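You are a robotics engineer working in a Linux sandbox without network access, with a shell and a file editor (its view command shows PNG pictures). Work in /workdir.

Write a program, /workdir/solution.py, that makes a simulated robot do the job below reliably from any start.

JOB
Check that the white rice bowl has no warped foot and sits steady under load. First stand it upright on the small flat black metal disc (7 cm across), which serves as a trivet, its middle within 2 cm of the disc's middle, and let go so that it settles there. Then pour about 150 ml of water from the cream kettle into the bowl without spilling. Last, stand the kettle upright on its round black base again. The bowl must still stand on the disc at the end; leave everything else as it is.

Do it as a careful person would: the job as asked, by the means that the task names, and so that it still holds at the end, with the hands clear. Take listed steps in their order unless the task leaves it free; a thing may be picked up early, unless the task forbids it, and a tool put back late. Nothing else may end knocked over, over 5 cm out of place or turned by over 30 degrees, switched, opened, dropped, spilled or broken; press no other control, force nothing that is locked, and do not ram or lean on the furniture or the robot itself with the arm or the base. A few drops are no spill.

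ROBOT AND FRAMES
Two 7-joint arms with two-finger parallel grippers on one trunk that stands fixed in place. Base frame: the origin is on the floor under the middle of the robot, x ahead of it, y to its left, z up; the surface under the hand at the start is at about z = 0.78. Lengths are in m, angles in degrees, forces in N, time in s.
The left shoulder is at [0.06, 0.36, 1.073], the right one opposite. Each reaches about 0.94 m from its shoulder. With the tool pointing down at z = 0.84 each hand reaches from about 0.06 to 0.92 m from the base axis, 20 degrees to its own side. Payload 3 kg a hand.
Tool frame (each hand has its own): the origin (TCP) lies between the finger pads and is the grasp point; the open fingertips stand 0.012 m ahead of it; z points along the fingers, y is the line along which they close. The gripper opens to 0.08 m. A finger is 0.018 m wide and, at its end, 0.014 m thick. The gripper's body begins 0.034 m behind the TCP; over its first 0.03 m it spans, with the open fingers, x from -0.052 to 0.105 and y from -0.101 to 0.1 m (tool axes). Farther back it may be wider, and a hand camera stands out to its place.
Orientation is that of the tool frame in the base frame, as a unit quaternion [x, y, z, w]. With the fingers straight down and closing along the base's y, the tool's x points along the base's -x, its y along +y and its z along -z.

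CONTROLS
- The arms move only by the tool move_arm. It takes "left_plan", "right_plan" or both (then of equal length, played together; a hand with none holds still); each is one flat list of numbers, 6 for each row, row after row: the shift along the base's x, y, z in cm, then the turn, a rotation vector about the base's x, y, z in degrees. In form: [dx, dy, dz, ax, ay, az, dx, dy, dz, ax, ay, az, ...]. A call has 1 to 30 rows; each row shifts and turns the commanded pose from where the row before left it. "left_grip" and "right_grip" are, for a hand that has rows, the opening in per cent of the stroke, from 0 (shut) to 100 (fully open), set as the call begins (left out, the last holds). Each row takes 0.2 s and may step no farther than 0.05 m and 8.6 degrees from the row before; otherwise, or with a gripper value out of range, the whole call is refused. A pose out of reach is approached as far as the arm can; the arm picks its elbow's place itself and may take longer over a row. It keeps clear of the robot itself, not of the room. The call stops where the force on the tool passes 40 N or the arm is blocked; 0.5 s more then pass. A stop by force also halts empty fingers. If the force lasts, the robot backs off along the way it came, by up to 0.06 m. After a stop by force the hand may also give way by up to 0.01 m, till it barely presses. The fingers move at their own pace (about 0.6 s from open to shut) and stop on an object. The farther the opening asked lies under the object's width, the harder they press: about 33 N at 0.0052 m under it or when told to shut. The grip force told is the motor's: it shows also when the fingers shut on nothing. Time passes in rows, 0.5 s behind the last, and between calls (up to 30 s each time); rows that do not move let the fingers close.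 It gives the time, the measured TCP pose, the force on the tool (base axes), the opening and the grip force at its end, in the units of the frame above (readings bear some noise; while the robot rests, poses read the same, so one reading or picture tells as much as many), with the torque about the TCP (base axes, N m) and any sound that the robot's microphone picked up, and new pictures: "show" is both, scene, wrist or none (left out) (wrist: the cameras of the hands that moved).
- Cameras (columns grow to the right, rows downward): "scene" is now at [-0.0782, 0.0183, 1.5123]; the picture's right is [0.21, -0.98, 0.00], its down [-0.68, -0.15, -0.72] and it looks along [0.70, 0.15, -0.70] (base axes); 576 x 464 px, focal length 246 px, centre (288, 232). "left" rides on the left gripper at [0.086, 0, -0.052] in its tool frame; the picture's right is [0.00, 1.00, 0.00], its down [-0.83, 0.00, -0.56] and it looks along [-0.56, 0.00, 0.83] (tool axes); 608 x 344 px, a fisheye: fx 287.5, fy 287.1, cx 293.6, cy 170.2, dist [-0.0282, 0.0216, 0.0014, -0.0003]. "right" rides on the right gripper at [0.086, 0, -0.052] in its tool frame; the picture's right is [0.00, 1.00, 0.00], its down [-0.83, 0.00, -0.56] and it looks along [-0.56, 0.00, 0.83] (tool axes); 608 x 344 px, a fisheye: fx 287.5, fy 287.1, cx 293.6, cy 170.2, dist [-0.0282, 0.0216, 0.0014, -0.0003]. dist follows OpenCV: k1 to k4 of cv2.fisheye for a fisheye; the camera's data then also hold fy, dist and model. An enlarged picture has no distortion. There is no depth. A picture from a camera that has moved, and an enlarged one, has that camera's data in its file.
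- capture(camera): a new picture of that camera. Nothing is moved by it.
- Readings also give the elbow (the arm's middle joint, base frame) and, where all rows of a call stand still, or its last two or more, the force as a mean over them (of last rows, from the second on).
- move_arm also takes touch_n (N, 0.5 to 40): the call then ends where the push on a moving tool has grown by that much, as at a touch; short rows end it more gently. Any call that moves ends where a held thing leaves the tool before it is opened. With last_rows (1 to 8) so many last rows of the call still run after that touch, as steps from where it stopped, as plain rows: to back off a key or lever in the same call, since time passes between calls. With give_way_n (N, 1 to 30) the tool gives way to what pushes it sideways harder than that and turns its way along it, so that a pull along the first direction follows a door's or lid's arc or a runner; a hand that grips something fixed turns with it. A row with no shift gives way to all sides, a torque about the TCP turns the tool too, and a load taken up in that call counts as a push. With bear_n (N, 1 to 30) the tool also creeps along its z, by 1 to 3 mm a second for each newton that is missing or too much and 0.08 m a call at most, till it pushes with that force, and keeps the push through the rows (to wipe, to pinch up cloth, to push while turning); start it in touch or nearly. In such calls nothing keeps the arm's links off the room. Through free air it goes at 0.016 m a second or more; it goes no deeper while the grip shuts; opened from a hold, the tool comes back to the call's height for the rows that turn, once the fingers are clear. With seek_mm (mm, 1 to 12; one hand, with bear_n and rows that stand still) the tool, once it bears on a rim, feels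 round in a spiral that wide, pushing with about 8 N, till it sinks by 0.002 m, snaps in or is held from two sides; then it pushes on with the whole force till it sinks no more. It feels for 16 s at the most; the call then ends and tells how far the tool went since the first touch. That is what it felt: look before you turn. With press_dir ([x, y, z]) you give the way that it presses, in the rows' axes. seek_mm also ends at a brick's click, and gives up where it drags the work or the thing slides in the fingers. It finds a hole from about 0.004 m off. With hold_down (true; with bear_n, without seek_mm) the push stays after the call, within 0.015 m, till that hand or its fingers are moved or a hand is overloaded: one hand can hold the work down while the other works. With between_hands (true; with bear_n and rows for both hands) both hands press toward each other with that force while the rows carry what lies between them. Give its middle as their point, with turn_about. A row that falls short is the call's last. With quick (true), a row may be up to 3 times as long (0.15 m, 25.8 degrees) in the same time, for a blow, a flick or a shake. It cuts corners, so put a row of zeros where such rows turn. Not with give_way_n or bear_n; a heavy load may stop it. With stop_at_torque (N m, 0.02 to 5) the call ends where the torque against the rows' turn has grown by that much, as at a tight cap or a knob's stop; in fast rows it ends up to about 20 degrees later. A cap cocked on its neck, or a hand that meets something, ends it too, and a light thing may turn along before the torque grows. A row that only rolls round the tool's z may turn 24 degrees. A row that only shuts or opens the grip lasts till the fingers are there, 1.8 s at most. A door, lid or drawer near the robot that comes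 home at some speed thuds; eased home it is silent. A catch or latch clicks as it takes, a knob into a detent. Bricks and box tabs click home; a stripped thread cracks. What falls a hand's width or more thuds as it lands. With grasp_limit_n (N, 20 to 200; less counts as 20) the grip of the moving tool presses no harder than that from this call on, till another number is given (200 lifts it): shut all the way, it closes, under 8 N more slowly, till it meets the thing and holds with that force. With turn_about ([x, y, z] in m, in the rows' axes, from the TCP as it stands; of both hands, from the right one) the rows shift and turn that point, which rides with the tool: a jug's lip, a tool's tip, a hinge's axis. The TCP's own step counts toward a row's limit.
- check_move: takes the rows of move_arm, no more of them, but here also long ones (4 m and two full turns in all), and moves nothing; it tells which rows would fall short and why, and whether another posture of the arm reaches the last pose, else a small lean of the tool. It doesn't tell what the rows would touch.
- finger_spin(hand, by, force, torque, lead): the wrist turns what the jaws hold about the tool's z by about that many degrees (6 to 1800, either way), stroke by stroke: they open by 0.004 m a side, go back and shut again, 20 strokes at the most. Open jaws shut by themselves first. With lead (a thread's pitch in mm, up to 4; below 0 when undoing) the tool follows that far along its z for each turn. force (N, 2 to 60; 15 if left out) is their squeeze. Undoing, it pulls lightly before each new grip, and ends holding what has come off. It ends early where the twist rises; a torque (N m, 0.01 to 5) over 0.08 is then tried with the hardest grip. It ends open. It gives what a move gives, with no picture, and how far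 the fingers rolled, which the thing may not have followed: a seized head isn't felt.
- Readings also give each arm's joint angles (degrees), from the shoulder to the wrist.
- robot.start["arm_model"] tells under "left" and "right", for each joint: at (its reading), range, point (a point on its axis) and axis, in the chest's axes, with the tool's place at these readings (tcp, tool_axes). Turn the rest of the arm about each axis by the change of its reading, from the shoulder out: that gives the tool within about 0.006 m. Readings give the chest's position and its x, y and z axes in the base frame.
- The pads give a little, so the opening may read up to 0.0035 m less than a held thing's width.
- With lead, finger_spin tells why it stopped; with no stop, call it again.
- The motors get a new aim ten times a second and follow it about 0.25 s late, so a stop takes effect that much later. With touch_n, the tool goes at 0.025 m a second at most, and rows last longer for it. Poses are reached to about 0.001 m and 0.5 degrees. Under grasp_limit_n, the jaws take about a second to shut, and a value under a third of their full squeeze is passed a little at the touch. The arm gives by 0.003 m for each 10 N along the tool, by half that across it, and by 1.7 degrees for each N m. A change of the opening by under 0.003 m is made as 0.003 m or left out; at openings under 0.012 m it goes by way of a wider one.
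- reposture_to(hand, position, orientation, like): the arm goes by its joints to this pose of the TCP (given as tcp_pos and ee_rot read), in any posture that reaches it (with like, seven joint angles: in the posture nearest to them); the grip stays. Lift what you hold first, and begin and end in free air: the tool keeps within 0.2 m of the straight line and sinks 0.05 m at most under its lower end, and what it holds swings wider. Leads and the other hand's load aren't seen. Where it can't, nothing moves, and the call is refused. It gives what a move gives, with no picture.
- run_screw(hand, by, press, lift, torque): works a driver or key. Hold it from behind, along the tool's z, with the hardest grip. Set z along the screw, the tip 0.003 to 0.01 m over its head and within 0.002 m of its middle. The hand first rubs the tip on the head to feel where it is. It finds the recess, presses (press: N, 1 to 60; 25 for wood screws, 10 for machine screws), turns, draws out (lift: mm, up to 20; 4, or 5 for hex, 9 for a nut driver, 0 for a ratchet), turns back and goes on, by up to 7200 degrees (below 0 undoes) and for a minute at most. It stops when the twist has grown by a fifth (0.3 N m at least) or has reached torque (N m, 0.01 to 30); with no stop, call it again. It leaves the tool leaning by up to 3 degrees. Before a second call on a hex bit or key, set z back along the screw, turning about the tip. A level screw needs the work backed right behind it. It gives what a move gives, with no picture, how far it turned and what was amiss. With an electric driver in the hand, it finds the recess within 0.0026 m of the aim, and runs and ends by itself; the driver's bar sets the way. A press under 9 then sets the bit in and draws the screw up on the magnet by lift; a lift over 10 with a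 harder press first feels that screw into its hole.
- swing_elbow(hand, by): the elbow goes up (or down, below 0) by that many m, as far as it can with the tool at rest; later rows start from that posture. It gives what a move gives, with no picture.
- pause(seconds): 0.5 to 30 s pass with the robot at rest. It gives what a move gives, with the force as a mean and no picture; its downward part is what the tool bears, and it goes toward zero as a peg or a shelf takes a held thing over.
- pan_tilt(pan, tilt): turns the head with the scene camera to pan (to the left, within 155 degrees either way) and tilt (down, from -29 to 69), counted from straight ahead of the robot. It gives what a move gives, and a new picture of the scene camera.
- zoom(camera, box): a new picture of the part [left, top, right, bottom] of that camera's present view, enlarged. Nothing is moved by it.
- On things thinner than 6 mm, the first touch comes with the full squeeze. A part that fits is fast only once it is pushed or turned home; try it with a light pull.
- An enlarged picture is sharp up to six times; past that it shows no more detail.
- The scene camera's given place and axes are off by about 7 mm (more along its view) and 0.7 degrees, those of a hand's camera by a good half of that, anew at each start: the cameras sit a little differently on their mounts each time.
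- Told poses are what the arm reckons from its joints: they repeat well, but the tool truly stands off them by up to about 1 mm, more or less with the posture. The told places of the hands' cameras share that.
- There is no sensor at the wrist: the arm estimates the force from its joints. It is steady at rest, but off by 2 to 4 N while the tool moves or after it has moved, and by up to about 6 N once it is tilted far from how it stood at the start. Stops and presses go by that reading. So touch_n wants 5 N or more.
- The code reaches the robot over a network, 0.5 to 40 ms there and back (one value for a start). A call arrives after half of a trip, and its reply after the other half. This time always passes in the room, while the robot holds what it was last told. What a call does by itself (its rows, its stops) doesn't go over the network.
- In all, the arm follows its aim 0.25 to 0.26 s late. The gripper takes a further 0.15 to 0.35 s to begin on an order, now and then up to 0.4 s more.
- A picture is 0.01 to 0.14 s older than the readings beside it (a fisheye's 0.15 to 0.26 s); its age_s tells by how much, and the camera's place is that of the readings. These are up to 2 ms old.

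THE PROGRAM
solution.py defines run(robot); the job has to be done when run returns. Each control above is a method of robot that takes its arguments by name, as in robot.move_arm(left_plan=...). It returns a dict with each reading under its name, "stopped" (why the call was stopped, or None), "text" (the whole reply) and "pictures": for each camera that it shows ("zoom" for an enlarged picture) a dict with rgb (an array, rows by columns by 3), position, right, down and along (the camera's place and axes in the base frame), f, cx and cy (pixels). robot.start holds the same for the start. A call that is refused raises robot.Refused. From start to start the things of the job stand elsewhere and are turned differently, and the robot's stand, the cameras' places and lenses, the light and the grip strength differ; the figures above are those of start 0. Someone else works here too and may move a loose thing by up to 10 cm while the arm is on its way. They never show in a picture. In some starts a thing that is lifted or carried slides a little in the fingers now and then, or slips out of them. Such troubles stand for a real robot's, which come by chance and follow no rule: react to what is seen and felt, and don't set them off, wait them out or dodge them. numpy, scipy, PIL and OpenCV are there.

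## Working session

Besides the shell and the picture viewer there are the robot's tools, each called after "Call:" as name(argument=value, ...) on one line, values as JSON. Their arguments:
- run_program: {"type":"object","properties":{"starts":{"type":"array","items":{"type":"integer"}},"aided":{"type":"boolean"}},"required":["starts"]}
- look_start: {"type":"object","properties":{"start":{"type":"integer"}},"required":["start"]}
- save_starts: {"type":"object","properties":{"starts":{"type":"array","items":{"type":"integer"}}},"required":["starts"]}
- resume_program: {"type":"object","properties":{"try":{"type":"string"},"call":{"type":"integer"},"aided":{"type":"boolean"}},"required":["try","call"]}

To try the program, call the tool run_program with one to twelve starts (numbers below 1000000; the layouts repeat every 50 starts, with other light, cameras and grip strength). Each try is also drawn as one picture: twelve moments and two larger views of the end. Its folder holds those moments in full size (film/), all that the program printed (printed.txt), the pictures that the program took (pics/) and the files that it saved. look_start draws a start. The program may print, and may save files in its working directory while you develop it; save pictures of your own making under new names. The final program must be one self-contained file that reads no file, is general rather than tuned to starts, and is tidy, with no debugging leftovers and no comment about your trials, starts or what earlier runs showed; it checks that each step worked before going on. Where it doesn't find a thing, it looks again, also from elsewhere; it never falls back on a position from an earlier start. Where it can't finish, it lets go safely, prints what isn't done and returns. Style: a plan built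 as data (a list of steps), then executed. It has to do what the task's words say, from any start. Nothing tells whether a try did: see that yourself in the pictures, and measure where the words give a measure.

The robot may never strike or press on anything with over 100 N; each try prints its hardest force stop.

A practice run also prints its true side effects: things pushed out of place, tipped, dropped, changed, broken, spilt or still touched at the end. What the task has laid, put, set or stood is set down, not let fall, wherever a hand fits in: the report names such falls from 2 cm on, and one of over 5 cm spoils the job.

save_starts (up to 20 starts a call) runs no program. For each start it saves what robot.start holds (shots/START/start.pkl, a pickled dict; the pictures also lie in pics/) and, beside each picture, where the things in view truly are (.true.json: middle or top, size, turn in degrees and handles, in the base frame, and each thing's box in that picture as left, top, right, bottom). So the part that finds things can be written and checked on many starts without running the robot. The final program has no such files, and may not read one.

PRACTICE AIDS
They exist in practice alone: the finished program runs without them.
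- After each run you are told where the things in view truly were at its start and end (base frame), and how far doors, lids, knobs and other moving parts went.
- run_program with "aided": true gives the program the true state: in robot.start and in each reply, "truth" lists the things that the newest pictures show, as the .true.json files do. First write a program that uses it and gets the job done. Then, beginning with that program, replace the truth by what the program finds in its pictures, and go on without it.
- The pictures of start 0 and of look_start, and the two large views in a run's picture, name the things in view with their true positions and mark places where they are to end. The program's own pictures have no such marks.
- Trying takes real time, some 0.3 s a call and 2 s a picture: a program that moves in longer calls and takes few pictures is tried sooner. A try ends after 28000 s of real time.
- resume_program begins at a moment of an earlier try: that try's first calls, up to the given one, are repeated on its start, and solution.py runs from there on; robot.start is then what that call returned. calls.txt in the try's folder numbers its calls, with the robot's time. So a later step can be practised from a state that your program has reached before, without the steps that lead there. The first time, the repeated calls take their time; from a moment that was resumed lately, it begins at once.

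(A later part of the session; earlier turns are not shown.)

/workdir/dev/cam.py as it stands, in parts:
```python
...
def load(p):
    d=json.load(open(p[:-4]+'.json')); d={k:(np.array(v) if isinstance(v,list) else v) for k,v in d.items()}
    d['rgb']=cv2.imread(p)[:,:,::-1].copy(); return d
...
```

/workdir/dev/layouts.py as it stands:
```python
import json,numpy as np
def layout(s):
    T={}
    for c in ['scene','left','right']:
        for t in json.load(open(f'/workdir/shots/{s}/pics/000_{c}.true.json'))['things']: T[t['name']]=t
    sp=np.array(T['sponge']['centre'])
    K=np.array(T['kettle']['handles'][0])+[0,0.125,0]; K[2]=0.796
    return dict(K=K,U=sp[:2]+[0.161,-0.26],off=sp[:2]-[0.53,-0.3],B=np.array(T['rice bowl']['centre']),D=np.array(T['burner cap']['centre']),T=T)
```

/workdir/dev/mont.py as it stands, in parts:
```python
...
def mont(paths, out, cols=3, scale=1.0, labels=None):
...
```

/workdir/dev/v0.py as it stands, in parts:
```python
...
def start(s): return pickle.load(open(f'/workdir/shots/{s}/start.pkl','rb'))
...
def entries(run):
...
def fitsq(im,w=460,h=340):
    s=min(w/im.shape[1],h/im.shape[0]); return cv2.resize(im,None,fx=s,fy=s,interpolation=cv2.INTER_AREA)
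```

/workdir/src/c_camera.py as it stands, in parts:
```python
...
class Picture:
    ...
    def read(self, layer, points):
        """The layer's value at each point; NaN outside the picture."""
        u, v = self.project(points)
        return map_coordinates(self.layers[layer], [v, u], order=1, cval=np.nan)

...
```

```bash
cd /workdir; cat src/g_job.py; cat dev/shim.py; cat dev/x1.py; cat build.sh
```

```text
# ---------------------------------------------------------------- the job

class Job:
    def __init__(self, robot):
        self.rig = Rig(robot)
        self.scene = SimpleNamespace()
        self.hand, self.load = None, None
        self.trail = []                 # the working hand's way back to its home pose

    def go(self, *poses, **options):
        for pose in poses:
            self.trail.append(self.rig.pose(self.hand))
            self.rig.move(self.hand, pose, **options)

    def go_back(self, mark=0, **options):
        if self.trail[mark:]:
            self.rig.move(self.hand, *self.trail[mark:][::-1], **options)
            del self.trail[mark:]

    def clear_view(self):
        for hand in HANDS:
            home = home_pose(hand)
            self.rig.move(hand, (np.array([0.38, self.rig.pose(hand)[0][1], home[0][2]]), home[1]), home)

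    def survey(self):
        self.rig.turn_head(5, 45)
        survey(self.rig, self.scene)

    def place_bowl(self):
        rig, scene = self.rig, self.scene
        arguments = best_route(rig, scene, bowl_route, [(hand, roll) for hand in HANDS for roll in (90, -90)], BOWL_BOUNDS)
        hand, roll, yaw = arguments[:3]
        self.hand = hand
        self.go(raised(pinch_pose(scene.bowl, yaw, roll), 0.2), grip=50)
        for distance, reach in ((0.11, 0.035), (0.045, 0.012)):
            self.go(backed(pinch_pose(scene.bowl, yaw, roll), distance))
            scene.bowl = fit_bowl(rig.look(hand), scene.bowl, reach)
        self.go(pinch_pose(scene.bowl, yaw, roll), step=0.01, touch_n=8)
        if not 0.002 < rig.grip(hand, 0) < 0.012:
            raise Trouble("the fingers missed the bowl's wall")
        self.load = "bowl"
        lifted, *way = bowl_route(scene, *arguments)[2][0]
        rig.move(hand, lifted, step=0.01)
        rig.move(hand, *way, step=0.02, turn=4)
        picture = rig.look(hand)
        scene.disc = fit_disc(picture, scene.disc, 0.035)
        p, R = rig.pose(hand)
        foot = fit_bowl(picture, p - pinch_pose(np.zeros(3), arguments[3], roll)[0], 0.012)
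        over = p + at_height(scene.disc, TABLE + CARRY_HEIGHT) - foot, R
        rig.move(hand, over, step=0.012)
        foot = fit_bowl(rig.look(hand), at_height(scene.disc, TABLE + CARRY_HEIGHT), 0.012)
        down = over[0] + at_height(scene.disc, TABLE - 0.004) - foot, R
        touched = rig.move(hand, down, step=0.002, touch_n=5)
        print("bowl down", touched, round(rig.pose(hand)[0][2] - down[0][2] - 0.004, 4))
        rig.grip(hand, 40)
        self.load = None
        self.trail[1:] = []
        there = rig.pose(hand)
        rig.move(hand, backed(there, 0.05), step=0.012)
        rig.move(hand, backed(there, 0.11))
        scene.bowl = fit_bowl(rig.look(hand), at_height(scene.disc, TABLE + DISC_HEIGHT), 0.025)
        print("bowl off by", round(apart(scene.bowl, scene.disc), 4))
        rig.move(hand, raised(there, 0.2))
        self.go_back()

    def turn_kettle(self):
        rig, scene = self.rig, self.scene
        goal = best_route(rig, scene, kettle_route, [(hand,) for hand in HANDS], [(-50, 50)] + KETTLE_BOUNDS, 160, 12,
                          lambda spout, *_: 0.001 * np.abs(wrap(spout - scene.spout)))[1]
        for _ in range(6):
            by = wrap(goal - scene.spout)
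            if abs(by) < 5:
                return
            self.twist(by / np.ceil(abs(by) / 48))
        raise Trouble("the kettle does not turn on its base")

    def twist(self, by):
        rig, scene = self.rig, self.scene
        arguments = best_route(rig, scene, twist_route, [(hand, by) for hand in HANDS], TWIST_BOUNDS)
        hand = self.hand = arguments[0]
        self.go(*twist_route(scene, *arguments)[0][0], grip=60)
        scene.kettle, scene.spout = fit_kettle(rig.look(hand), scene.kettle, scene.spout, 0.035)
        self.go(backed(twist_route(scene, *arguments)[1][0][0], 0.05))
        scene.kettle, scene.spout = fit_kettle(rig.look(hand), scene.kettle, scene.spout, 0.012)
        first, *arc = twist_route(scene, *arguments)[1][0]
        self.go(first, step=0.01, touch_n=8)
        if not 0.015 < rig.grip(hand, 0) < 0.03:
            raise Trouble("the fingers missed the lid's knob")
        rig.move(hand, *arc, turn=4)
        rig.grip(hand, 60)
        self.trail[1:] = [*twist_route(scene, *arguments)[2][0][:1], backed(arc[-1], 0.05)]
        self.go_back(1)
        scene.kettle, scene.spout = fit_kettle(rig.look(hand), scene.kettle, scene.spout + by, 0.02)
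        self.go_back()

    def lift_kettle(self):
        rig, scene = self.rig, self.scene
        self.base_seen = fit_base(rig.zoom(scene.kettle + 0.08 * UP, 0.2), scene.kettle, 0.03)
        self.route = best_route(rig, scene, kettle_route, [(hand, scene.spout) for hand in HANDS], KETTLE_BOUNDS, 160, 12)
        hand = self.hand = self.route[0]
        self.go(*kettle_route(scene, *self.route)[0][0], grip=70)
        scene.kettle, scene.spout = fit_kettle(rig.look(hand), scene.kettle, scene.spout, 0.02)
        self.go(backed(hook_pose(scene.kettle, scene.spout), HOOK_BACK))
        scene.kettle, scene.spout = fit_kettle(rig.look(hand), scene.kettle, scene.spout, 0.012)
        hook = hook_pose(scene.kettle, scene.spout)
        self.go(hook, step=0.01, touch_n=7)
        rig.grip(hand, 0, grasp_limit_n=20, give_way_n=6)
        rig.grip(hand, 0, grasp_limit_n=200)
        self.seat, self.tare = rig.pose(hand), rig.weigh(hand)
        self.load = "kettle"
        rig.move(hand, raised(self.seat, 0.025), step=0.005)
        weight = rig.weigh(hand) - self.tare
        print("kettle weighs", round(weight, 1), rig.opening(hand), hand, np.round(self.route[1:], 2).tolist())
        fit_kettle(rig.look(hand), scene.kettle + 0.025 * UP, scene.spout, 0.012)
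        self.mark = len(self.trail)
        legs = kettle_route(scene, hand, scene.spout, *self.route[2:])
        self.go(*legs[2][0], *legs[3][0], step=0.02, turn=3)

    def pour(self):
        rig, scene = self.rig, self.scene
        dry = rig.zoom(scene.bowl + 0.04 * UP, 0.1)
        fit_bowl(dry, scene.bowl, 0.03)
        fit_base(rig.zoom(scene.kettle, 0.2), scene.kettle, 0.03)
        dip = 55
        for amount in (75, 30):
            dip = self.tip_out(amount, dip) - 4
            rig.weigh(self.hand, 3)
            water_in(dry, rig.zoom(scene.bowl + 0.04 * UP, 0.1), scene.bowl)

    def tip_out(self, amount, dip):
        rig, hand, mark = self.rig, self.hand, len(self.trail)
        aim = lambda dip: pour_pose(self.scene.bowl, self.route[-1], dip)
        self.go(aim(40), aim(55), step=0.02, turn=3)
        if dip > 55:
            self.go(*[aim(d) for d in np.linspace(55, dip, 4)[1:]], step=0.01, turn=1.5)
        poured, log = 0, []
        while poured < amount and dip < LAST_DIP:
            by = 1 if poured or amount < 50 else 2
            rig.move(hand, aim(dip + by), start=aim(dip), step=0.003, turn=0.5)
            dip += by
            loads = [rig.weigh(hand, s) for s in (0.5, 0.5, 1, 1, 1)]
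            flow = 102 * (loads[1] - loads[-1])
            if flow > 4 or poured:
                poured += flow
            log.append((round(dip), [round(102 * (x - loads[-1])) for x in loads[:-1]]))
        print("poured", round(poured), log[-9:])
        rig.zoom(self.scene.bowl + 0.04 * UP, 0.1)
        self.go_back(mark, step=0.02, turn=3)
        return dip

    def return_kettle(self):
        rig, hand, scene = self.rig, self.hand, self.scene
        fit_base(rig.zoom(scene.kettle, 0.2), scene.kettle, 0.03)
        self.go_back(self.mark, step=0.02, turn=3)
        fit_kettle(rig.look(hand), scene.kettle + 0.025 * UP, scene.spout, 0.012)
        rig.move(hand, self.seat, step=0.002)
        print("kettle down", round(rig.weigh(hand) - self.tare, 1))
        fit_kettle(rig.look(hand), scene.kettle, scene.spout, 0.012)
        rig.grip(hand, 70)
        self.load = None
        self.go_back(len(self.trail) - 1, step=0.012)
        fit_kettle(rig.look(hand), scene.kettle, scene.spout, 0.012)
        self.go_back()


PLAN = [
    ("clear the view of the counter", Job.clear_view),
    ("find the bowl, the disc and the kettle", Job.survey),
    ("stand the bowl on the disc", Job.place_bowl),
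    ("find the bowl, the disc and the kettle", Job.survey),
    ("turn the kettle's handle to where a hand can take it", Job.turn_kettle),
    ("lift the kettle", Job.lift_kettle),
    ("pour 150 ml into the bowl", Job.pour),
    ("stand the kettle on its base", Job.return_kettle),
    ("find the bowl, the disc and the kettle", Job.survey),
]


def run(robot):
    job = Job(robot)
    for name, step in PLAN:
        try:
            step(job)
        except Trouble as trouble:
            print(f"Could not {name}: {trouble}")
            return


# ---- development shim: truth in place of vision, with a log of pictures
import pickle, sys
class Spy:
    def __init__(s, robot): s.r=robot; s.start=robot.start; s.Refused=robot.Refused; s.T={}; s.last=robot.start; s.note(robot.start); s.log=[]; s.n=0
    def note(s, rep):
        if 'left_tcp_pos' in rep: s.last=rep
        for t in rep.get('truth') or []:
            if 'centre' not in t: continue
            if t['name']=='mug': s.T['mug%d'%round(t['centre'][1]*10)]=t; continue
            old=s.T.get(t['name'])
            if old and 'centre' in t and t['name'] in ('rice bowl','burner cap','kettle base','kettle','mug','sponge') and np.linalg.norm(np.subtract(t['centre'],old['centre']))>0.012:
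                hs=[np.linalg.norm(np.subtract(s.last[h+'_tcp_pos'],t['centre'])) for h in HANDS]
                if t['name'] not in('rice bowl','kettle') or not s.touched.get(t['name']): print('MOVED',t['name'],old['centre'],t['centre'],'call',s.n,'t',s.last['t'],np.round(hs,2))
            s.T[t['name']]=t
    touched={}
    def __getattr__(s, name):
        def call(**k):
            rep=getattr(s.r,name)(**k); s.n+=1
            for h in HANDS:
                if k.get(h+'_grip')==0: s.touched['rice bowl' if not s.touched else 'kettle']=True
            s.note(rep)
            if rep.get('sound'): print('SOUND',s.n,rep['sound'])
            return rep
        return call
def record(tag,pic,**k):
    d=dict(pic.data); d['rgb']=np.asarray(d['rgb'])
    SPY.log.append(dict(tag=tag,line=sys._getframe(2).f_code.co_name,pic=d,eye=pic.eye,T=dict(SPY.T),call=SPY.n,rd={k:v for k,v in SPY.last.items() if k not in('pictures','truth','text','arm_model')},**k))
def true_kettle():
    k=SPY.T['kettle']; h=np.array(k['handles'][0]); return at_height(h-0.125*heading(k['yaw']),SEAT),wrap(k['yaw']+180)
def true_bowl():
    b=SPY.T['rice bowl']; return np.array(b['centre'])-0.0315*UP
def mount_error(pic,pose): return np.zeros(3)
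def fit_bowl(pic,guess,reach):
    record('bowl',pic,guess=guess,reach=reach); b=true_bowl()
    if apart(b,guess)>reach: print('bowl far from guess',b,guess)
    return b
def fit_disc(pic,guess,reach):
    record('disc',pic,guess=guess,reach=reach); return at_height(SPY.T['burner cap']['centre'],TABLE)
def fit_kettle(pic,guess,spout,reach):
    record('kettle',pic,guess=guess,spout=spout,reach=reach); k=SPY.T['kettle']
    if sys._getframe(1).f_code.co_name=='return_kettle' or guess[2]>SEAT+0.01: print(' k',(1000*(true_kettle()[0]-SPY.T['kettle base']['centre'])[:2]).round(),k['yaw'],'tilt',k['tilt'],k['foot_top_z'])
    return true_kettle()
def fit_base(pic,guess,reach):
    record('base',pic,guess=guess,reach=reach); return at_height(SPY.T['kettle base']['centre'],SEAT)
def water_in(dry,wet,bowl):
    record('water',wet,guess=bowl)
def survey(rig,scene):
    record('head',rig.head); record('wide',rig.zoom(np.array([0.6,0,0.85]),0.5)); T=SPY.T
    scene.bowl=true_bowl(); scene.disc=at_height(T['burner cap']['centre'],TABLE); scene.kettle,scene.spout=true_kettle()
    scene.urn=np.array(T['urn lid']['centre']); scene.eye=rig.head.eye
    mugs=[block((0.83,scene.kettle[1]+0.2,0),(2,2,0.875)),post(scene.urn[:2]+[-0.26,1.28],0.11,0.85)]+[post(T[m]['centre'],0.055,0.875) for m in T if 'mug' in m]
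    scene.clutter=lambda p:np.min([m(p) for m in mugs],0)
    record('bowlzoom',rig.zoom(scene.bowl+0.04*UP,0.12))
_run=run
def run(robot):
    global SPY
    if len(robot.start.get('pictures') or {})<3:
        st=pickle.load(open(RESUMED,'rb'))['start']
        robot.start['arm_model']=st['arm_model']; robot.start['pictures']=st['pictures']
        rep=robot.pause(seconds=0.5)
        for k,v in rep.items():
            if k!='pictures': robot.start[k]=v
        for k in('chest axes','chest position'): robot.start.setdefault(k,st[k])
        robot.start['truth']=st['truth']+(robot.start.get('truth') or [])
    SPY=Spy(robot)
    try: _run(SPY)
    finally:
        pickle.dump(dict(log=SPY.log,start={k:v for k,v in robot.start.items()}),open('log.pkl','wb')); print('end t',SPY.last['t'],'calls',SPY.n,SPY.T['rice bowl'].get('tilt'))
RESUMED='/workdir/runs/018_start54/log.pkl'
HOOK_HEIGHT=0.105
POURING_LIP=np.array([0.098,0,0.182])
def state(rig,h,tag):
    record('inhand',rig.look(h)); k=SPY.T['kettle']; p,R=rig.pose(h); x=rig.readings
    print(tag,'t',x['t'],'dip %.1f'%np.degrees(np.arctan2(-R[2,2],R[2,0])),'tilt',k['tilt'],k['foot_top_z'],'bar',((np.array(k['handles'][0])-p)@R*1000).round(),'op',x[h+'_opening'],x[h+'_gripper_force'],'F',x[h+'_ft_force'],'My %.2f'%(np.array(x[h+'_wrist_torque'])@R[:,1]),flush=True)
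def _run(robot):
    rig=Rig(robot); h='right'; rig.turn_head(5,45)
    K,sp=true_kettle(); B=true_bowl()
    hook=hook_pose(K,sp)
    rig.move(h,backed(hook,0.075)); rig.move(h,hook,step=0.01,touch_n=7)
    rig.grip(h,0,grasp_limit_n=20,give_way_n=6); rig.grip(h,0,grasp_limit_n=200); state(rig,h,'shut')
    p=rig.pose(h)[0]
    for d in(-4,-7,-10):
        rig.move(h,(p,tool_axes(sp,d)),turn=1.5); state(rig,h,'pitch')
    up=rig.pose(h)
    rig.move(h,raised(up,0.025),step=0.005); state(rig,h,'lift')
    rig.move(h,raised(hook,0.06),backed(raised(hook,0.1),0.04),(np.array([0.45,-0.07,1.19]),tool_axes(-44,30)),step=0.02,turn=3); state(rig,h,'wait')
    rig.move(h,*[pour_pose(B,-50,d) for d in(40,55)],step=0.02,turn=3); state(rig,h,'over')
    for d in(62,68,72,75,77,79,81):
        rig.move(h,pour_pose(B,-50,d),step=0.01,turn=1.5); a=rig.weigh(h,0.5); a=rig.weigh(h,0.5); b=rig.weigh(h,2); state(rig,h,'flow %d'%((a-b)*102))
        if a-b>0.12: break
    record('z',rig.zoom(B+0.1*UP,0.2))
    rig.move(h,*[pour_pose(B,-50,d) for d in(55,40)],(np.array([0.45,-0.07,1.19]),tool_axes(-44,30)),step=0.02,turn=3); state(rig,h,'wait')
    record('z',rig.zoom(B+0.04*UP,0.1))
    rig.move(h,backed(raised(hook,0.1),0.04),raised(up,0.025),step=0.02,turn=3); state(rig,h,'back')
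#!/bin/bash
# usage: build.sh [extra dev files]
cd /workdir
python - "$@" <<'P'
import glob,sys
parts=[open(f).read().strip('\n') for f in sorted(glob.glob('src/*.py'))+sys.argv[1:]]
open('solution.py','w').write('\n\n\n'.join(parts)+'\n')
P
python -c "import solution" && wc -l solution.py
```

```bash
cd /workdir; cat dev/v0.py dev/v1.py dev/v2.py dev/plan3.py dev/mont.py dev/logs.py; ls runs; cat runs/020_start54/printed.txt; cat runs/018_start54/printed.txt | head -60
```

```text
import sys,pickle,glob,time; sys.path.insert(0,'/workdir/dev')
exec('\n\n'.join(open(f).read() for f in sorted(glob.glob('/workdir/src/*.py'))))
from layouts import layout
from mont import mont
from logs import log
np.set_printoptions(precision=4,suppress=True,linewidth=200)
def start(s): return pickle.load(open(f'/workdir/shots/{s}/start.pkl','rb'))
def tool(st,h): return np.array(st[h+'_tcp_pos']),Rotation.from_quat(st[h+'_ee_rot']).as_matrix()
def overlay(pic,model,p,R,scale=2,crop=True):
    im=cv2.resize(np.asarray(pic.data['rgb'])[:,:,::-1],None,fx=scale,fy=scale,interpolation=cv2.INTER_CUBIC); U=[]
    for (pts,n),layer,step in model((pic.eye-p)@R):
        u,v=pic.project(p+pts@R.T)
        for a,b in zip(u,v):
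            c=(int(round((a+.5)*scale*16-8)),int(round((b+.5)*scale*16-8))); cv2.circle(im,c,16,(0,0,255) if layer=='bright' else (0,200,0),-1,cv2.LINE_AA,4); U.append((a,b))
    if crop:
        U=np.array(U)*scale; lo=np.maximum(U.min(0)-15,0).astype(int); hi=(U.max(0)+15).astype(int); im=im[lo[1]:hi[1],lo[0]:hi[0]]
    return im
ALL=list(range(40))+list(range(51,90,2))
def entries(run):
    G=log(run); st=G['start']; M={h:mount_error(Picture(st['pictures'][h]),tool(st,h)) for h in HANDS}
    for e in G['log']:
        e['run']=run; e['hand']=None; sh=0
        if e['pic'].get('model')=='fisheye':
            e['hand']=h=min(HANDS,key=lambda h:np.linalg.norm(np.subtract(e['rd'][h+'_tcp_pos'],e['pic']['position']))); e['tool']=tool(e['rd'],h); sh=e['tool'][1]@M[h]
        e['P']=Picture(e['pic'],sh); T=e['T']; k=T['kettle']
        e['K']=at_height(np.array(k['handles'][0])-0.125*heading(k['yaw']),SEAT); e['spout']=wrap(k['yaw']+180)
        e['B']=np.array(T['rice bowl']['centre']); e['D']=at_height(T['burner cap']['centre'],TABLE)
    return G['log']
def fitsq(im,w=460,h=340):
    s=min(w/im.shape[1],h/im.shape[0]); return cv2.resize(im,None,fx=s,fy=s,interpolation=cv2.INTER_AREA)
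exec(open('/workdir/dev/v0.py').read())
M={};Q=[];t0=time.time()
for s in ALL:
    st=start(s)
    for h in HANDS:
        p,R=tool(st,h); pic=Picture(st['pictures'][h])
        seen,_,q=fit(pic,pads_model,lambda *shift:(p-vectors(*shift)@R.T,R),[0.009]*3); M[s,h]=(p-seen)@R; Q.append(q)
A=np.array(list(M.values())); print(A.mean(0),A.std(0),np.abs(A).max(0),np.percentile(Q,[0,2,10,50]),(time.time()-t0)/len(Q))
pickle.dump(M,open('/tmp/mounts.pkl','wb'))
E=[]
for s in ALL:
    st=start(s); L=layout(s)
    for h in HANDS:
        p,R=tool(st,h); row=[]
        for sh in (0,R@M[s,h]):
            pic=Picture(st['pictures'][h],sh); B=at_height(L['B'],TABLE); u,v=pic.project(B+0.06*UP)
            if 150<u<450 and 70<v<190:
                f,_,q=fit(pic,bowl_model,upright(B+[0.01,-0.01,0]),[0.03]*2); row+=[*(f-B)[:2]*1000,q]
        if row: E.append(row)
E=np.array(E); print(len(E),E.mean(0),E.std(0),E.min(0),E.max(0),sep='\n')
exec(open('/workdir/dev/v0.py').read())
E=[];ims=[]
for s in ALL:
    st=start(s); L=layout(s); t0=time.time(); o=Overview(Picture(st['pictures']['scene'])); row=[]
    for n,k in (('bowl','B'),('disc','D'),('kettle','K'),('urn','U')):
        c=list(o.candidates(n)); d=[apart(x,L[k]) for x in c]; row+=list((c[0][:2]-L[k][:2])*1000)
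        if d[0]>0.04: print(s,n,np.round(d,2),c[0][:2]); 
    E.append(row)
    if len(ims)<8 and s%4==1:
        im=np.asarray(o.picture.data['rgb'])[:,:,::-1].copy()
        for k,c in (('pale',(255,0,0)),('cream',(0,160,255)),('coloured',(255,0,255))): im[o.picture.layers[k]>0]=c
        g=o.grid[::2,::2].reshape(-1,3); g=g[o.clutter()(g)<=0]
        for u,v in zip(*o.picture.project(g)): cv2.circle(im,(int(u),int(v)),1,(0,255,0),-1)
        ims.append(im[100:400])
E=np.array(E); E[np.abs(E)>45]=np.nan; print(np.nanmean(E,0).round(1),np.nanstd(E,0).round(1),time.time()-t0)
mont(ims[:6],'/tmp/m.png',3)
import sys,pickle,time,types; sys.path.insert(0,'/workdir/dev')
src=''.join(open('/workdir/src/'+f).read()+'\n\n' for f in ('a_geometry.py','b_arm.py','f_routes.py'))
exec(src.replace("    _, margin, arguments = max(found)","    _, margin, arguments = max(found); print('   ',route.__name__,*['%s %.3f'%(f[2][0][0],f[1]) for f in found],np.round(arguments[1:],2).tolist(),end='')"))
from layouts import layout
for s in map(int,sys.argv[1:]):
    st=pickle.load(open(f'/workdir/shots/{s}/start.pkl','rb')); L=layout(s); t0=time.time()
    arms={h:Arm(st,h) for h in HANDS}; q={}
    for h in HANDS:
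        q0=np.radians(st[h+'_joint angles'])[None]; hp=home_pose(h)
        q0=arms[h].glide(q0,(np.array([0.38,st[h+'_tcp_pos'][1],1.28]),hp[1]))[0][-1]; q[h]=arms[h].glide(q0,hp)[0][-1,0]
    rig=types.SimpleNamespace(arms=arms,posture=lambda h:q[h])
    mug=L['T'].get('mug'); mugs=[post(mug['centre'],0.055,0.875)] if mug else []
    mugs.append(block((0.83,L['K'][1]+0.2,0),(2,2,0.875))); mugs.append(post(L['off']+[0.43,0.72],0.11,0.85))
    sc=types.SimpleNamespace(bowl=at_height(L['B'],TABLE),disc=at_height(L['D'],TABLE),kettle=L['K'],spout=90,urn=L['U'],eye=np.array(st['pictures']['scene']['position']),clutter=lambda p:np.min([m(p) for m in mugs],0))
    print(s,L['B'][:2],L['D'][:2],L['K'][:2].round(2),end='')
    try:
        best_route(rig,sc,bowl_route,[(h,r) for h in HANDS for r in (90,-90)],BOWL_BOUNDS,count=40,rounds=3)
        sc.bowl=at_height(L['D'],TABLE+0.016); print(' %.0fs'%(time.time()-t0))
        a=best_route(rig,sc,kettle_route,[(h,) for h in HANDS],[(-50,50)]+KETTLE_BOUNDS,rounds=12); print(' %.0fs'%(time.time()-t0))
        best_route(rig,sc,twist_route,[(h,-40) for h in HANDS],TWIST_BOUNDS,count=30,rounds=3)
    except Trouble as e: print('TROUBLE',e)
    print(' %.0fs'%(time.time()-t0),flush=True)
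import sys, cv2, numpy as np
def mont(paths, out, cols=3, scale=1.0, labels=None):
    ims=[]
    for i,p in enumerate(paths):
        im=cv2.imread(p) if isinstance(p,str) else p
        if scale!=1: im=cv2.resize(im,None,fx=scale,fy=scale,interpolation=cv2.INTER_AREA if scale<1 else cv2.INTER_CUBIC)
        im=im.copy()
        if labels: cv2.putText(im,str(labels[i]),(5,20),0,0.6,(0,0,255),2)
        ims.append(im)
    h=max(i.shape[0] for i in ims); w=max(i.shape[1] for i in ims)
    rows=(len(ims)+cols-1)//cols
    M=np.zeros((rows*h,cols*w,3),np.uint8)
    for k,im in enumerate(ims):
        r,c=divmod(k,cols); M[r*h:r*h+im.shape[0],c*w:c*w+im.shape[1]]=im
    cv2.imwrite(out,M)
if __name__=='__main__':
    out=sys.argv[1]; cols=int(sys.argv[2]); sc=float(sys.argv[3]); P=sys.argv[4:]
    mont(P,out,cols,sc,[p[-22:] for p in P])
import pickle,glob,numpy as np,cv2
def log(run):
    p=glob.glob(f'/workdir/runs/{run}*/**/log.pkl',recursive=True)[0]; return pickle.load(open(p,'rb'))
003_start0
004_start0
005_start0
006_start0
006_start3
007_start0
007_start3
008_start25
009_start3
010_start3
011_start3
012_start3
013_start3
014_start3
015_start3
016_start3
017_start3
018_start50
018_start54
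019_start54
020_start54
MOVED rice bowl [0.555, 0.112, 0.812] [0.378, -0.148, 0.828] call <function Spy.__getattr__.<locals>.call at 0x7fe01fd0fd80> t 164.0 [0.81 0.3 ]
MOVED kettle [0.79, -0.369, 0.894] [0.764, -0.319, 0.894] call <function Spy.__getattr__.<locals>.call at 0x7fe01fd0fd80> t 164.0 [1.02 0.15]
shut t 179.9 dip 0.3 tilt 0 [0.796, 0.992] bar [  7.  -0. -22.] op 0.0 1.9 F [2.2, 3.5, -0.5] My -0.48
pitch t 182.1 dip -4.3 tilt 0 [0.796, 0.992] bar [  8.   1. -20.] op 0.0 0.9 F [2.1, 5.0, 0.0] My -0.43
pitch t 184.1 dip -6.4 tilt 0 [0.796, 0.992] bar [  9.   0. -19.] op 0.0 0.9 F [2.8, 3.9, 2.6] My -0.71
pitch t 186.2 dip -9.2 tilt 0 [0.795, 0.993] bar [ 10.   0. -19.] op 0.0 2.4 F [0.1, 3.8, 4.3] My -1.28
lift t 189.0 dip -8.8 tilt 0 [0.816, 1.013] bar [ 10.   1. -19.] op 0.0 2.3 F [4.9, 3.1, -7.2] My -1.46
wait t 195.4 dip 29.2 tilt 38 [0.992, 1.284] bar [ 10.   0. -19.] op 0.0 2.1 F [2.3, 1.3, -12.7] My -1.04
over t 201.0 dip 54.0 tilt 63 [0.854, 1.141] bar [ 10.   0. -19.] op 0.0 1.9 F [1.7, 1.8, -13.9] My -0.19
flow -1 t 208.3 dip 61.9 tilt 66 [0.855, 1.135] bar [  9.  -0. -19.] op 0.0 2.3 F [0.9, 2.3, -13.3] My -0.12
flow -1 t 215.4 dip 68.3 tilt 67 [0.853, 1.131] bar [  7.  -0. -19.] op 0.0 1.5 F [1.6, 1.9, -13.1] My -0.17
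flow -1 t 222.1 dip 71.7 tilt 68 [0.851, 1.127] bar [  7.  -0. -19.] op 0.0 2.5 F [1.7, 3.1, -12.5] My -0.04
flow 0 t 228.8 dip 74.6 tilt 71 [0.851, 1.122] bar [  7.   0. -19.] op 0.0 2.0 F [0.6, 1.2, -12.8] My -0.01
flow -2 t 235.4 dip 77.3 tilt 74 [0.852, 1.118] bar [  7.  -0. -19.] op 0.0 1.5 F [0.4, 2.1, -12.5] My 0.12
flow 1 t 241.9 dip 79.0 tilt 75 [0.852, 1.114] bar [  7.  -1. -19.] op 0.0 1.8 F [1.5, 2.0, -12.1] My 0.11
flow 8 t 248.4 dip 80.9 tilt 76 [0.856, 1.115] bar [  7.   0. -19.] op 0.0 1.9 F [1.6, 1.7, -13.1] My 0.10
wait t 255.8 dip 31.1 tilt 40 [0.99, 1.284] bar [ 10.   0. -18.] op 0.0 2.5 F [2.2, 3.2, -13.2] My -0.77
back t 262.0 dip -8.0 tilt 1 [0.818, 1.018] bar [ 10.   0. -18.] op 0.0 2.2 F [2.6, 2.9, -14.0] My -1.44
end t 262.0 calls 75 5
MOVED mug [0.713, 0.146, 0.828] [0.846, 0.021, 0.828] call 6 t 15.5 [0.39 0.88]
MOVED mug [0.846, 0.021, 0.828] [0.849, 0.145, 0.828] call 6 t 15.5 [0.4  0.96]
MOVED mug [0.849, 0.145, 0.828] [0.851, -0.105, 0.828] call 6 t 15.5 [0.42 0.81]
MOVED mug [0.851, -0.105, 0.828] [0.713, 0.146, 0.828] call 7 t 16.8 [0.26 0.9 ]
MOVED mug [0.713, 0.146, 0.828] [0.846, 0.021, 0.828] call 7 t 16.8 [0.37 0.88]
MOVED mug [0.846, 0.021, 0.828] [0.849, 0.145, 0.828] call 7 t 16.8 [0.38 0.96]
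MOVED mug [0.849, 0.145, 0.828] [0.851, -0.105, 0.828] call 7 t 16.8 [0.4  0.81]
MOVED mug [0.851, -0.105, 0.828] [0.713, 0.146, 0.828] call 8 t 17.8 [0.26 0.9 ]
MOVED mug [0.713, 0.146, 0.828] [0.846, 0.021, 0.828] call 8 t 17.8 [0.36 0.88]
MOVED mug [0.846, 0.021, 0.828] [0.849, 0.145, 0.828] call 8 t 17.8 [0.38 0.96]
MOVED mug [0.849, 0.145, 0.828] [0.851, -0.105, 0.828] call 8 t 17.8 [0.4  0.81]
MOVED mug [0.851, -0.105, 0.828] [0.713, 0.146, 0.828] call 9 t 17.8 [0.26 0.9 ]
MOVED mug [0.713, 0.146, 0.828] [0.846, 0.021, 0.828] call 9 t 17.8 [0.36 0.88]
MOVED mug [0.846, 0.021, 0.828] [0.849, 0.145, 0.828] call 9 t 17.8 [0.38 0.96]
MOVED mug [0.849, 0.145, 0.828] [0.851, -0.105, 0.828] call 9 t 17.8 [0.4  0.81]
MOVED mug [0.851, -0.105, 0.828] [0.713, 0.146, 0.828] call 10 t 19.0 [0.23 0.9 ]
MOVED mug [0.713, 0.146, 0.828] [0.846, 0.021, 0.828] call 10 t 19.0 [0.34 0.88]
MOVED mug [0.846, 0.021, 0.828] [0.849, 0.145, 0.828] call 10 t 19.0 [0.35 0.96]
MOVED mug [0.849, 0.145, 0.828] [0.851, -0.105, 0.828] call 10 t 19.0 [0.38 0.81]
MOVED mug [0.851, -0.105, 0.828] [0.713, 0.146, 0.828] call 11 t 20.0 [0.23 0.9 ]
MOVED mug [0.713, 0.146, 0.828] [0.846, 0.021, 0.828] call 11 t 20.0 [0.34 0.88]
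MOVED mug [0.846, 0.021, 0.828] [0.849, 0.145, 0.828] call 11 t 20.0 [0.35 0.96]
MOVED mug [0.849, 0.145, 0.828] [0.851, -0.105, 0.828] call 11 t 20.0 [0.38 0.81]
MOVED mug [0.851, -0.105, 0.828] [0.713, 0.146, 0.828] call 12 t 20.0 [0.23 0.9 ]
MOVED mug [0.713, 0.146, 0.828] [0.846, 0.021, 0.828] call 12 t 20.0 [0.34 0.88]
MOVED mug [0.846, 0.021, 0.828] [0.849, 0.145, 0.828] call 12 t 20.0 [0.35 0.96]
MOVED mug [0.849, 0.145, 0.828] [0.851, -0.105, 0.828] call 12 t 20.0 [0.38 0.81]
MOVED mug [0.851, -0.105, 0.828] [0.713, 0.146, 0.828] call 13 t 22.4 [0.21 0.9 ]
MOVED mug [0.713, 0.146, 0.828] [0.846, 0.021, 0.828] call 13 t 22.4 [0.33 0.88]
MOVED mug [0.846, 0.021, 0.828] [0.849, 0.145, 0.828] call 13 t 22.4 [0.34 0.96]
MOVED mug [0.849, 0.145, 0.828] [0.851, -0.105, 0.828] call 13 t 22.4 [0.37 0.81]
MOVED mug [0.851, -0.105, 0.828] [0.713, 0.146, 0.828] call 14 t 25.3 [0.21 0.9 ]
MOVED mug [0.713, 0.146, 0.828] [0.846, 0.021, 0.828] call 14 t 25.3 [0.33 0.88]
MOVED mug [0.846, 0.021, 0.828] [0.849, 0.145, 0.828] call 14 t 25.3 [0.34 0.96]
MOVED mug [0.849, 0.145, 0.828] [0.851, -0.105, 0.828] call 14 t 25.3 [0.37 0.81]
MOVED mug [0.851, -0.105, 0.828] [0.713, 0.146, 0.828] call 15 t 26.4 [0.21 0.9 ]
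MOVED mug [0.713, 0.146, 0.828] [0.846, 0.021, 0.828] call 15 t 26.4 [0.33 0.88]
MOVED mug [0.846, 0.021, 0.828] [0.849, 0.145, 0.828] call 15 t 26.4 [0.34 0.96]
MOVED mug [0.849, 0.145, 0.828] [0.851, -0.105, 0.828] call 15 t 26.4 [0.38 0.81]
bowl down True 0.017
bowl off by 0.0041
MOVED mug [0.851, -0.105, 0.828] [0.846, 0.021, 0.828] call 36 t 67.0 [0.85 0.42]
MOVED mug [0.846, 0.021, 0.828] [0.851, -0.105, 0.828] call 37 t 68.1 [0.94 0.33]
MOVED mug [0.851, -0.105, 0.828] [0.846, 0.021, 0.828] call 37 t 68.1 [0.85 0.42]
MOVED mug [0.846, 0.021, 0.828] [0.851, -0.105, 0.828] call 38 t 68.1 [0.94 0.33]
MOVED mug [0.851, -0.105, 0.828] [0.846, 0.021, 0.828] call 38 t 68.1 [0.85 0.42]
MOVED mug [0.846, 0.021, 0.828] [0.851, -0.105, 0.828] call 39 t 70.6 [0.94 0.3 ]
MOVED mug [0.851, -0.105, 0.828] [0.846, 0.021, 0.828] call 39 t 70.6 [0.85 0.4 ]
MOVED mug [0.846, 0.021, 0.828] [0.851, -0.105, 0.828] call 40 t 73.3 [0.94 0.3 ]
MOVED mug [0.851, -0.105, 0.828] [0.846, 0.021, 0.828] call 40 t 73.3 [0.85 0.4 ]
MOVED mug [0.846, 0.021, 0.828] [0.851, -0.105, 0.828] call 41 t 76.2 [0.94 0.3 ]
MOVED mug [0.851, -0.105, 0.828] [0.846, 0.021, 0.828] call 41 t 76.2 [0.85 0.4 ]
MOVED mug [0.846, 0.021, 0.828] [0.851, -0.105, 0.828] call 42 t 79.0 [0.94 0.3 ]
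MOVED mug [0.851, -0.105, 0.828] [0.846, 0.021, 0.828] call 42 t 79.0 [0.85 0.4 ]
MOVED mug [0.846, 0.021, 0.828] [0.851, -0.105, 0.828] call 43 t 80.9 [0.94 0.41]
MOVED mug [0.851, -0.105, 0.828] [0.846, 0.021, 0.828] call 50 t 95.2 [0.85 0.42]
MOVED mug [0.846, 0.021, 0.828] [0.851, -0.105, 0.828] call 51 t 96.2 [0.94 0.33]
MOVED mug [0.851, -0.105, 0.828] [0.846, 0.021, 0.828] call 51 t 96.2 [0.85 0.42]
MOVED mug [0.846, 0.021, 0.828] [0.851, -0.105, 0.828] call 52 t 96.2 [0.94 0.33]
MOVED mug [0.851, -0.105, 0.828] [0.846, 0.021, 0.828] call 52 t 96.2 [0.85 0.42]
```

View /workdir/start0/pics/000_scene.png

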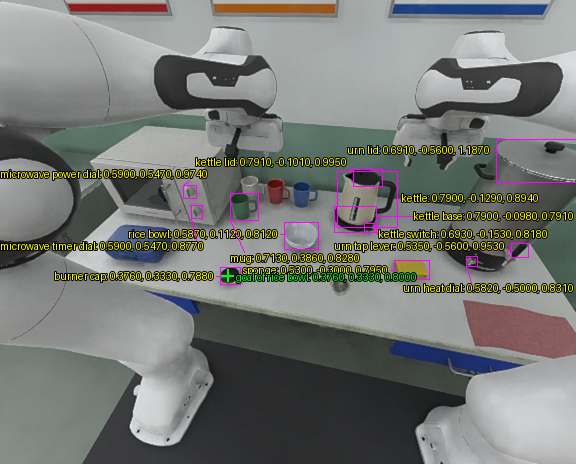

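```bash
cd /workdir; export OMP_NUM_THREADS=1; cat > /tmp/a.py <<'E'
exec(open('/workdir/dev/v0.py').read())
E=entries('018_start54')
for i,e in enumerate(E): print(i,e['tag'],e['line'],e['hand'],e['call'],e['rd']['t'])
mont([fitsq(np.asarray(e['pic']['rgb'])[:,:,::-1],380,230) for e in E],'/tmp/m.png',5,labels=[f"{i} {e['tag']}" for i,e in enumerate(E)])
st=start(0)
import json
for t in json.load(open(glob.glob('/workdir/shots/0/pics/*scene.true.json')[0]))[:30] if isinstance(json.load(open(glob.glob('/workdir/shots/0/pics/*scene.true.json')[0])),list) else [json.load(open(glob.glob('/workdir/shots/0/pics/*scene.true.json')[0]))]: print(t)
E
python /tmp/a.py | cut -c1-2500; grep -v MOVED runs/018_start54/printed.txt
```

```text
0 head survey None 3 9.5
1 wide survey None 4 9.5
2 bowlzoom survey None 5 9.5
3 bowl place_bowl left 9 17.8
4 bowl place_bowl left 12 20.0
5 disc place_bowl left 18 31.6
6 bowl place_bowl left 18 31.6
7 bowl place_bowl left 21 34.3
8 bowl place_bowl left 27 43.0
9 head survey None 30 50.7
10 wide survey None 31 50.7
11 bowlzoom survey None 32 50.7
12 kettle twist right 35 65.5
13 kettle twist right 38 68.1
14 kettle twist right 45 81.9
15 kettle twist right 49 93.5
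16 kettle twist right 52 96.2
17 kettle twist right 59 110.2
18 kettle twist right 63 121.1
19 kettle twist right 66 123.7
20 kettle twist right 73 138.4
21 base lift_kettle None 75 142.8
22 kettle lift_kettle right 79 160.2
23 kettle lift_kettle right 82 162.9
24 kettle lift_kettle right 90 178.9
25 bowl pour None 94 185.7
26 base pour None 95 185.7
27 water pour None 312 472.3
28 water pour None 346 527.9
29 base return_kettle None 347 527.9
30 kettle return_kettle right 350 534.1
31 kettle return_kettle right 354 539.7
32 kettle return_kettle right 358 545.7
33 head survey None 361 554.8
34 wide survey None 362 554.8
35 bowlzoom survey None 363 554.8
{'time_s': 0.0, 'things': [{'name': 'rice bowl', 'centre': [0.587, 0.112, 0.812], 'size': [0.132, 0.129, 0.063], 'yaw': 122.0, 'tilt': 0, 'foot_top_z': [0.78, 0.843], 'box': [284, 222, 318, 249]}, {'name': 'burner cap', 'centre': [0.376, 0.333, 0.788], 'size': [0.07, 0.07, 0.017], 'yaw': -163.0, 'tilt': 0, 'foot_top_z': [0.78, 0.797], 'box': [220, 267, 240, 284]}, {'name': 'kettle', 'centre': [0.79, -0.129, 0.894], 'size': [0.219, 0.156, 0.196], 'yaw': -90.0, 'tilt': 0, 'foot_top_z': [0.796, 0.992], 'handles': [[0.79, -0.223, 0.909]], 'box': [337, 171, 397, 227]}, {'name': 'kettle lid', 'centre': [0.791, -0.101, 0.995], 'handles': [[0.79, -0.085, 1.018]], 'moves': 'turns', 'axis': [1.0, 0.0, 0.0], 'pivot': [0.79, -0.16, 0.995], 'now': -0.0, 'shut_open': [0.0, 82.0], 'box': [353, 169, 382, 186]}, {'name': 'urn lid', 'centre': [0.691, -0.56, 1.187], 'size': [0.236, 0.236, 0.057], 'yaw': -90.0, 'tilt': 0, 'foot_top_z': [1.158, 1.215], 'handles': [[0.691, -0.56, 1.208]], 'box': [496, 139, 576, 182]}, {'name': 'microwave power dial', 'centre': [0.59, 0.547, 0.974], 'handles': [[0.59, 0.547, 0.974]], 'moves': 'turns', 'axis': [1.0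, 0.0, 0.0], 'pivot': [0.604, 0.547, 0.974], 'now': 180.0, 'shut_open': [0.0, 180.0], 'box': [183, 185, 196, 198]}, {'name': 'kettle switch', 'centre': [0.693, -0.153, 0.818], 'handles': [[0.689, -0.156, 0.822]], 'moves': 'turns', 'axis': [0.5, -0.87, 0.0], 'pivot': [0.727, -0.134, 0.818], 'now': -0.0, 'shut_open': [0.0, 14.0], 'box': [364, 223, 374, 232]}, {'name': 'sponge', 'centre': [0.53, -0.3, 0.795], 'corners': [[0.552, -0.247, 0.797], [0.491, -0.258, 0.797], [0.508, -0.353, 0.797], [0.569, -0.342, 0.793]], 'top_z': 0.81, 'box': [394, 260, 429, 279]}, {'name': 'urn tap lever', 'centre': [0.535, -0.56, 0.953], 'handles': [[0.535, -0.56, 0.966]], 'moves': 'turns', 'axis': [0.0, -1.0, 0.0], 'pivot': [0.535, -0.56, 0.928], 'now': 0.0, 'shut_open': [0.0, 60.0], 'box': [511, 243, 528, 257]}, {'name': 'microwave timer dial', 'centre': [0.59, 0.547, 0.877], 'handles': [[0.59, 0.547, 0.877]], 'moves': 'turns', 'axis': [1.0, 0.0, 0.0], 'pivot': [0.604, 0.547, 0.877], 'now': -0.0, 'shut_open': [0.0, 300.0], 'box': [191, 205, 202, 218]}, {'name': 'mug', 'centre': [0.713, 0.386, 0.828], 'size': [0.117, 0.078, 0.095], 'yaw': -80.0, 'tilt': 0, 'foot_top_z': [0.78, 0.875], 'handles': [[0.723, 0.335, 0.834]], 'box': [230, 193, 258, 220]}, {'name': 'urn heat dial', 'centre': [0.582, -0.5, 0.831], 'handles': [[0.584, -0.501, 0.831]], 'moves': 'turns
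bowl down True 0.017
bowl off by 0.0041
kettle weighs 14.0 0.0 right [-38.0, 0.51, -0.25, 1.13, -66.57, 26.42, 0.45, -0.07, 1.21, -44.19, -50.01]
 k [-4. -2.] 141.0 tilt 3 [0.806, 1.015]
poured 41 [(88, [1, -1, -2, 0]), (89, [1, 0, -2, -1]), (90, [41, 1, 1, 1]), (91, [0, -3, -2, -1]), (92, [-4, -1, 1, -1]), (93, [2, 2, 0, 0]), (94, [5, 3, 3, 0]), (95, [6, 6, 4, 4]), (96, [-4, -3, -3, -1])]
poured 4 [(93, [-7, -5, -3, -1]), (94, [1, -1, 0, -2]), (95, [-3, 0, -2, 0]), (96, [4, 4, 2, 1])]
 k [ 4. -5.] 142.0 tilt 12 [0.803, 1.041]
kettle down 1.2
 k [ 2. -9.] 141.0 tilt 14 [0.78, 1.023]
 k [ 16. -15.] 142.0 tilt 4 [0.791, 1.001]
end t 554.8 calls 363 5
```

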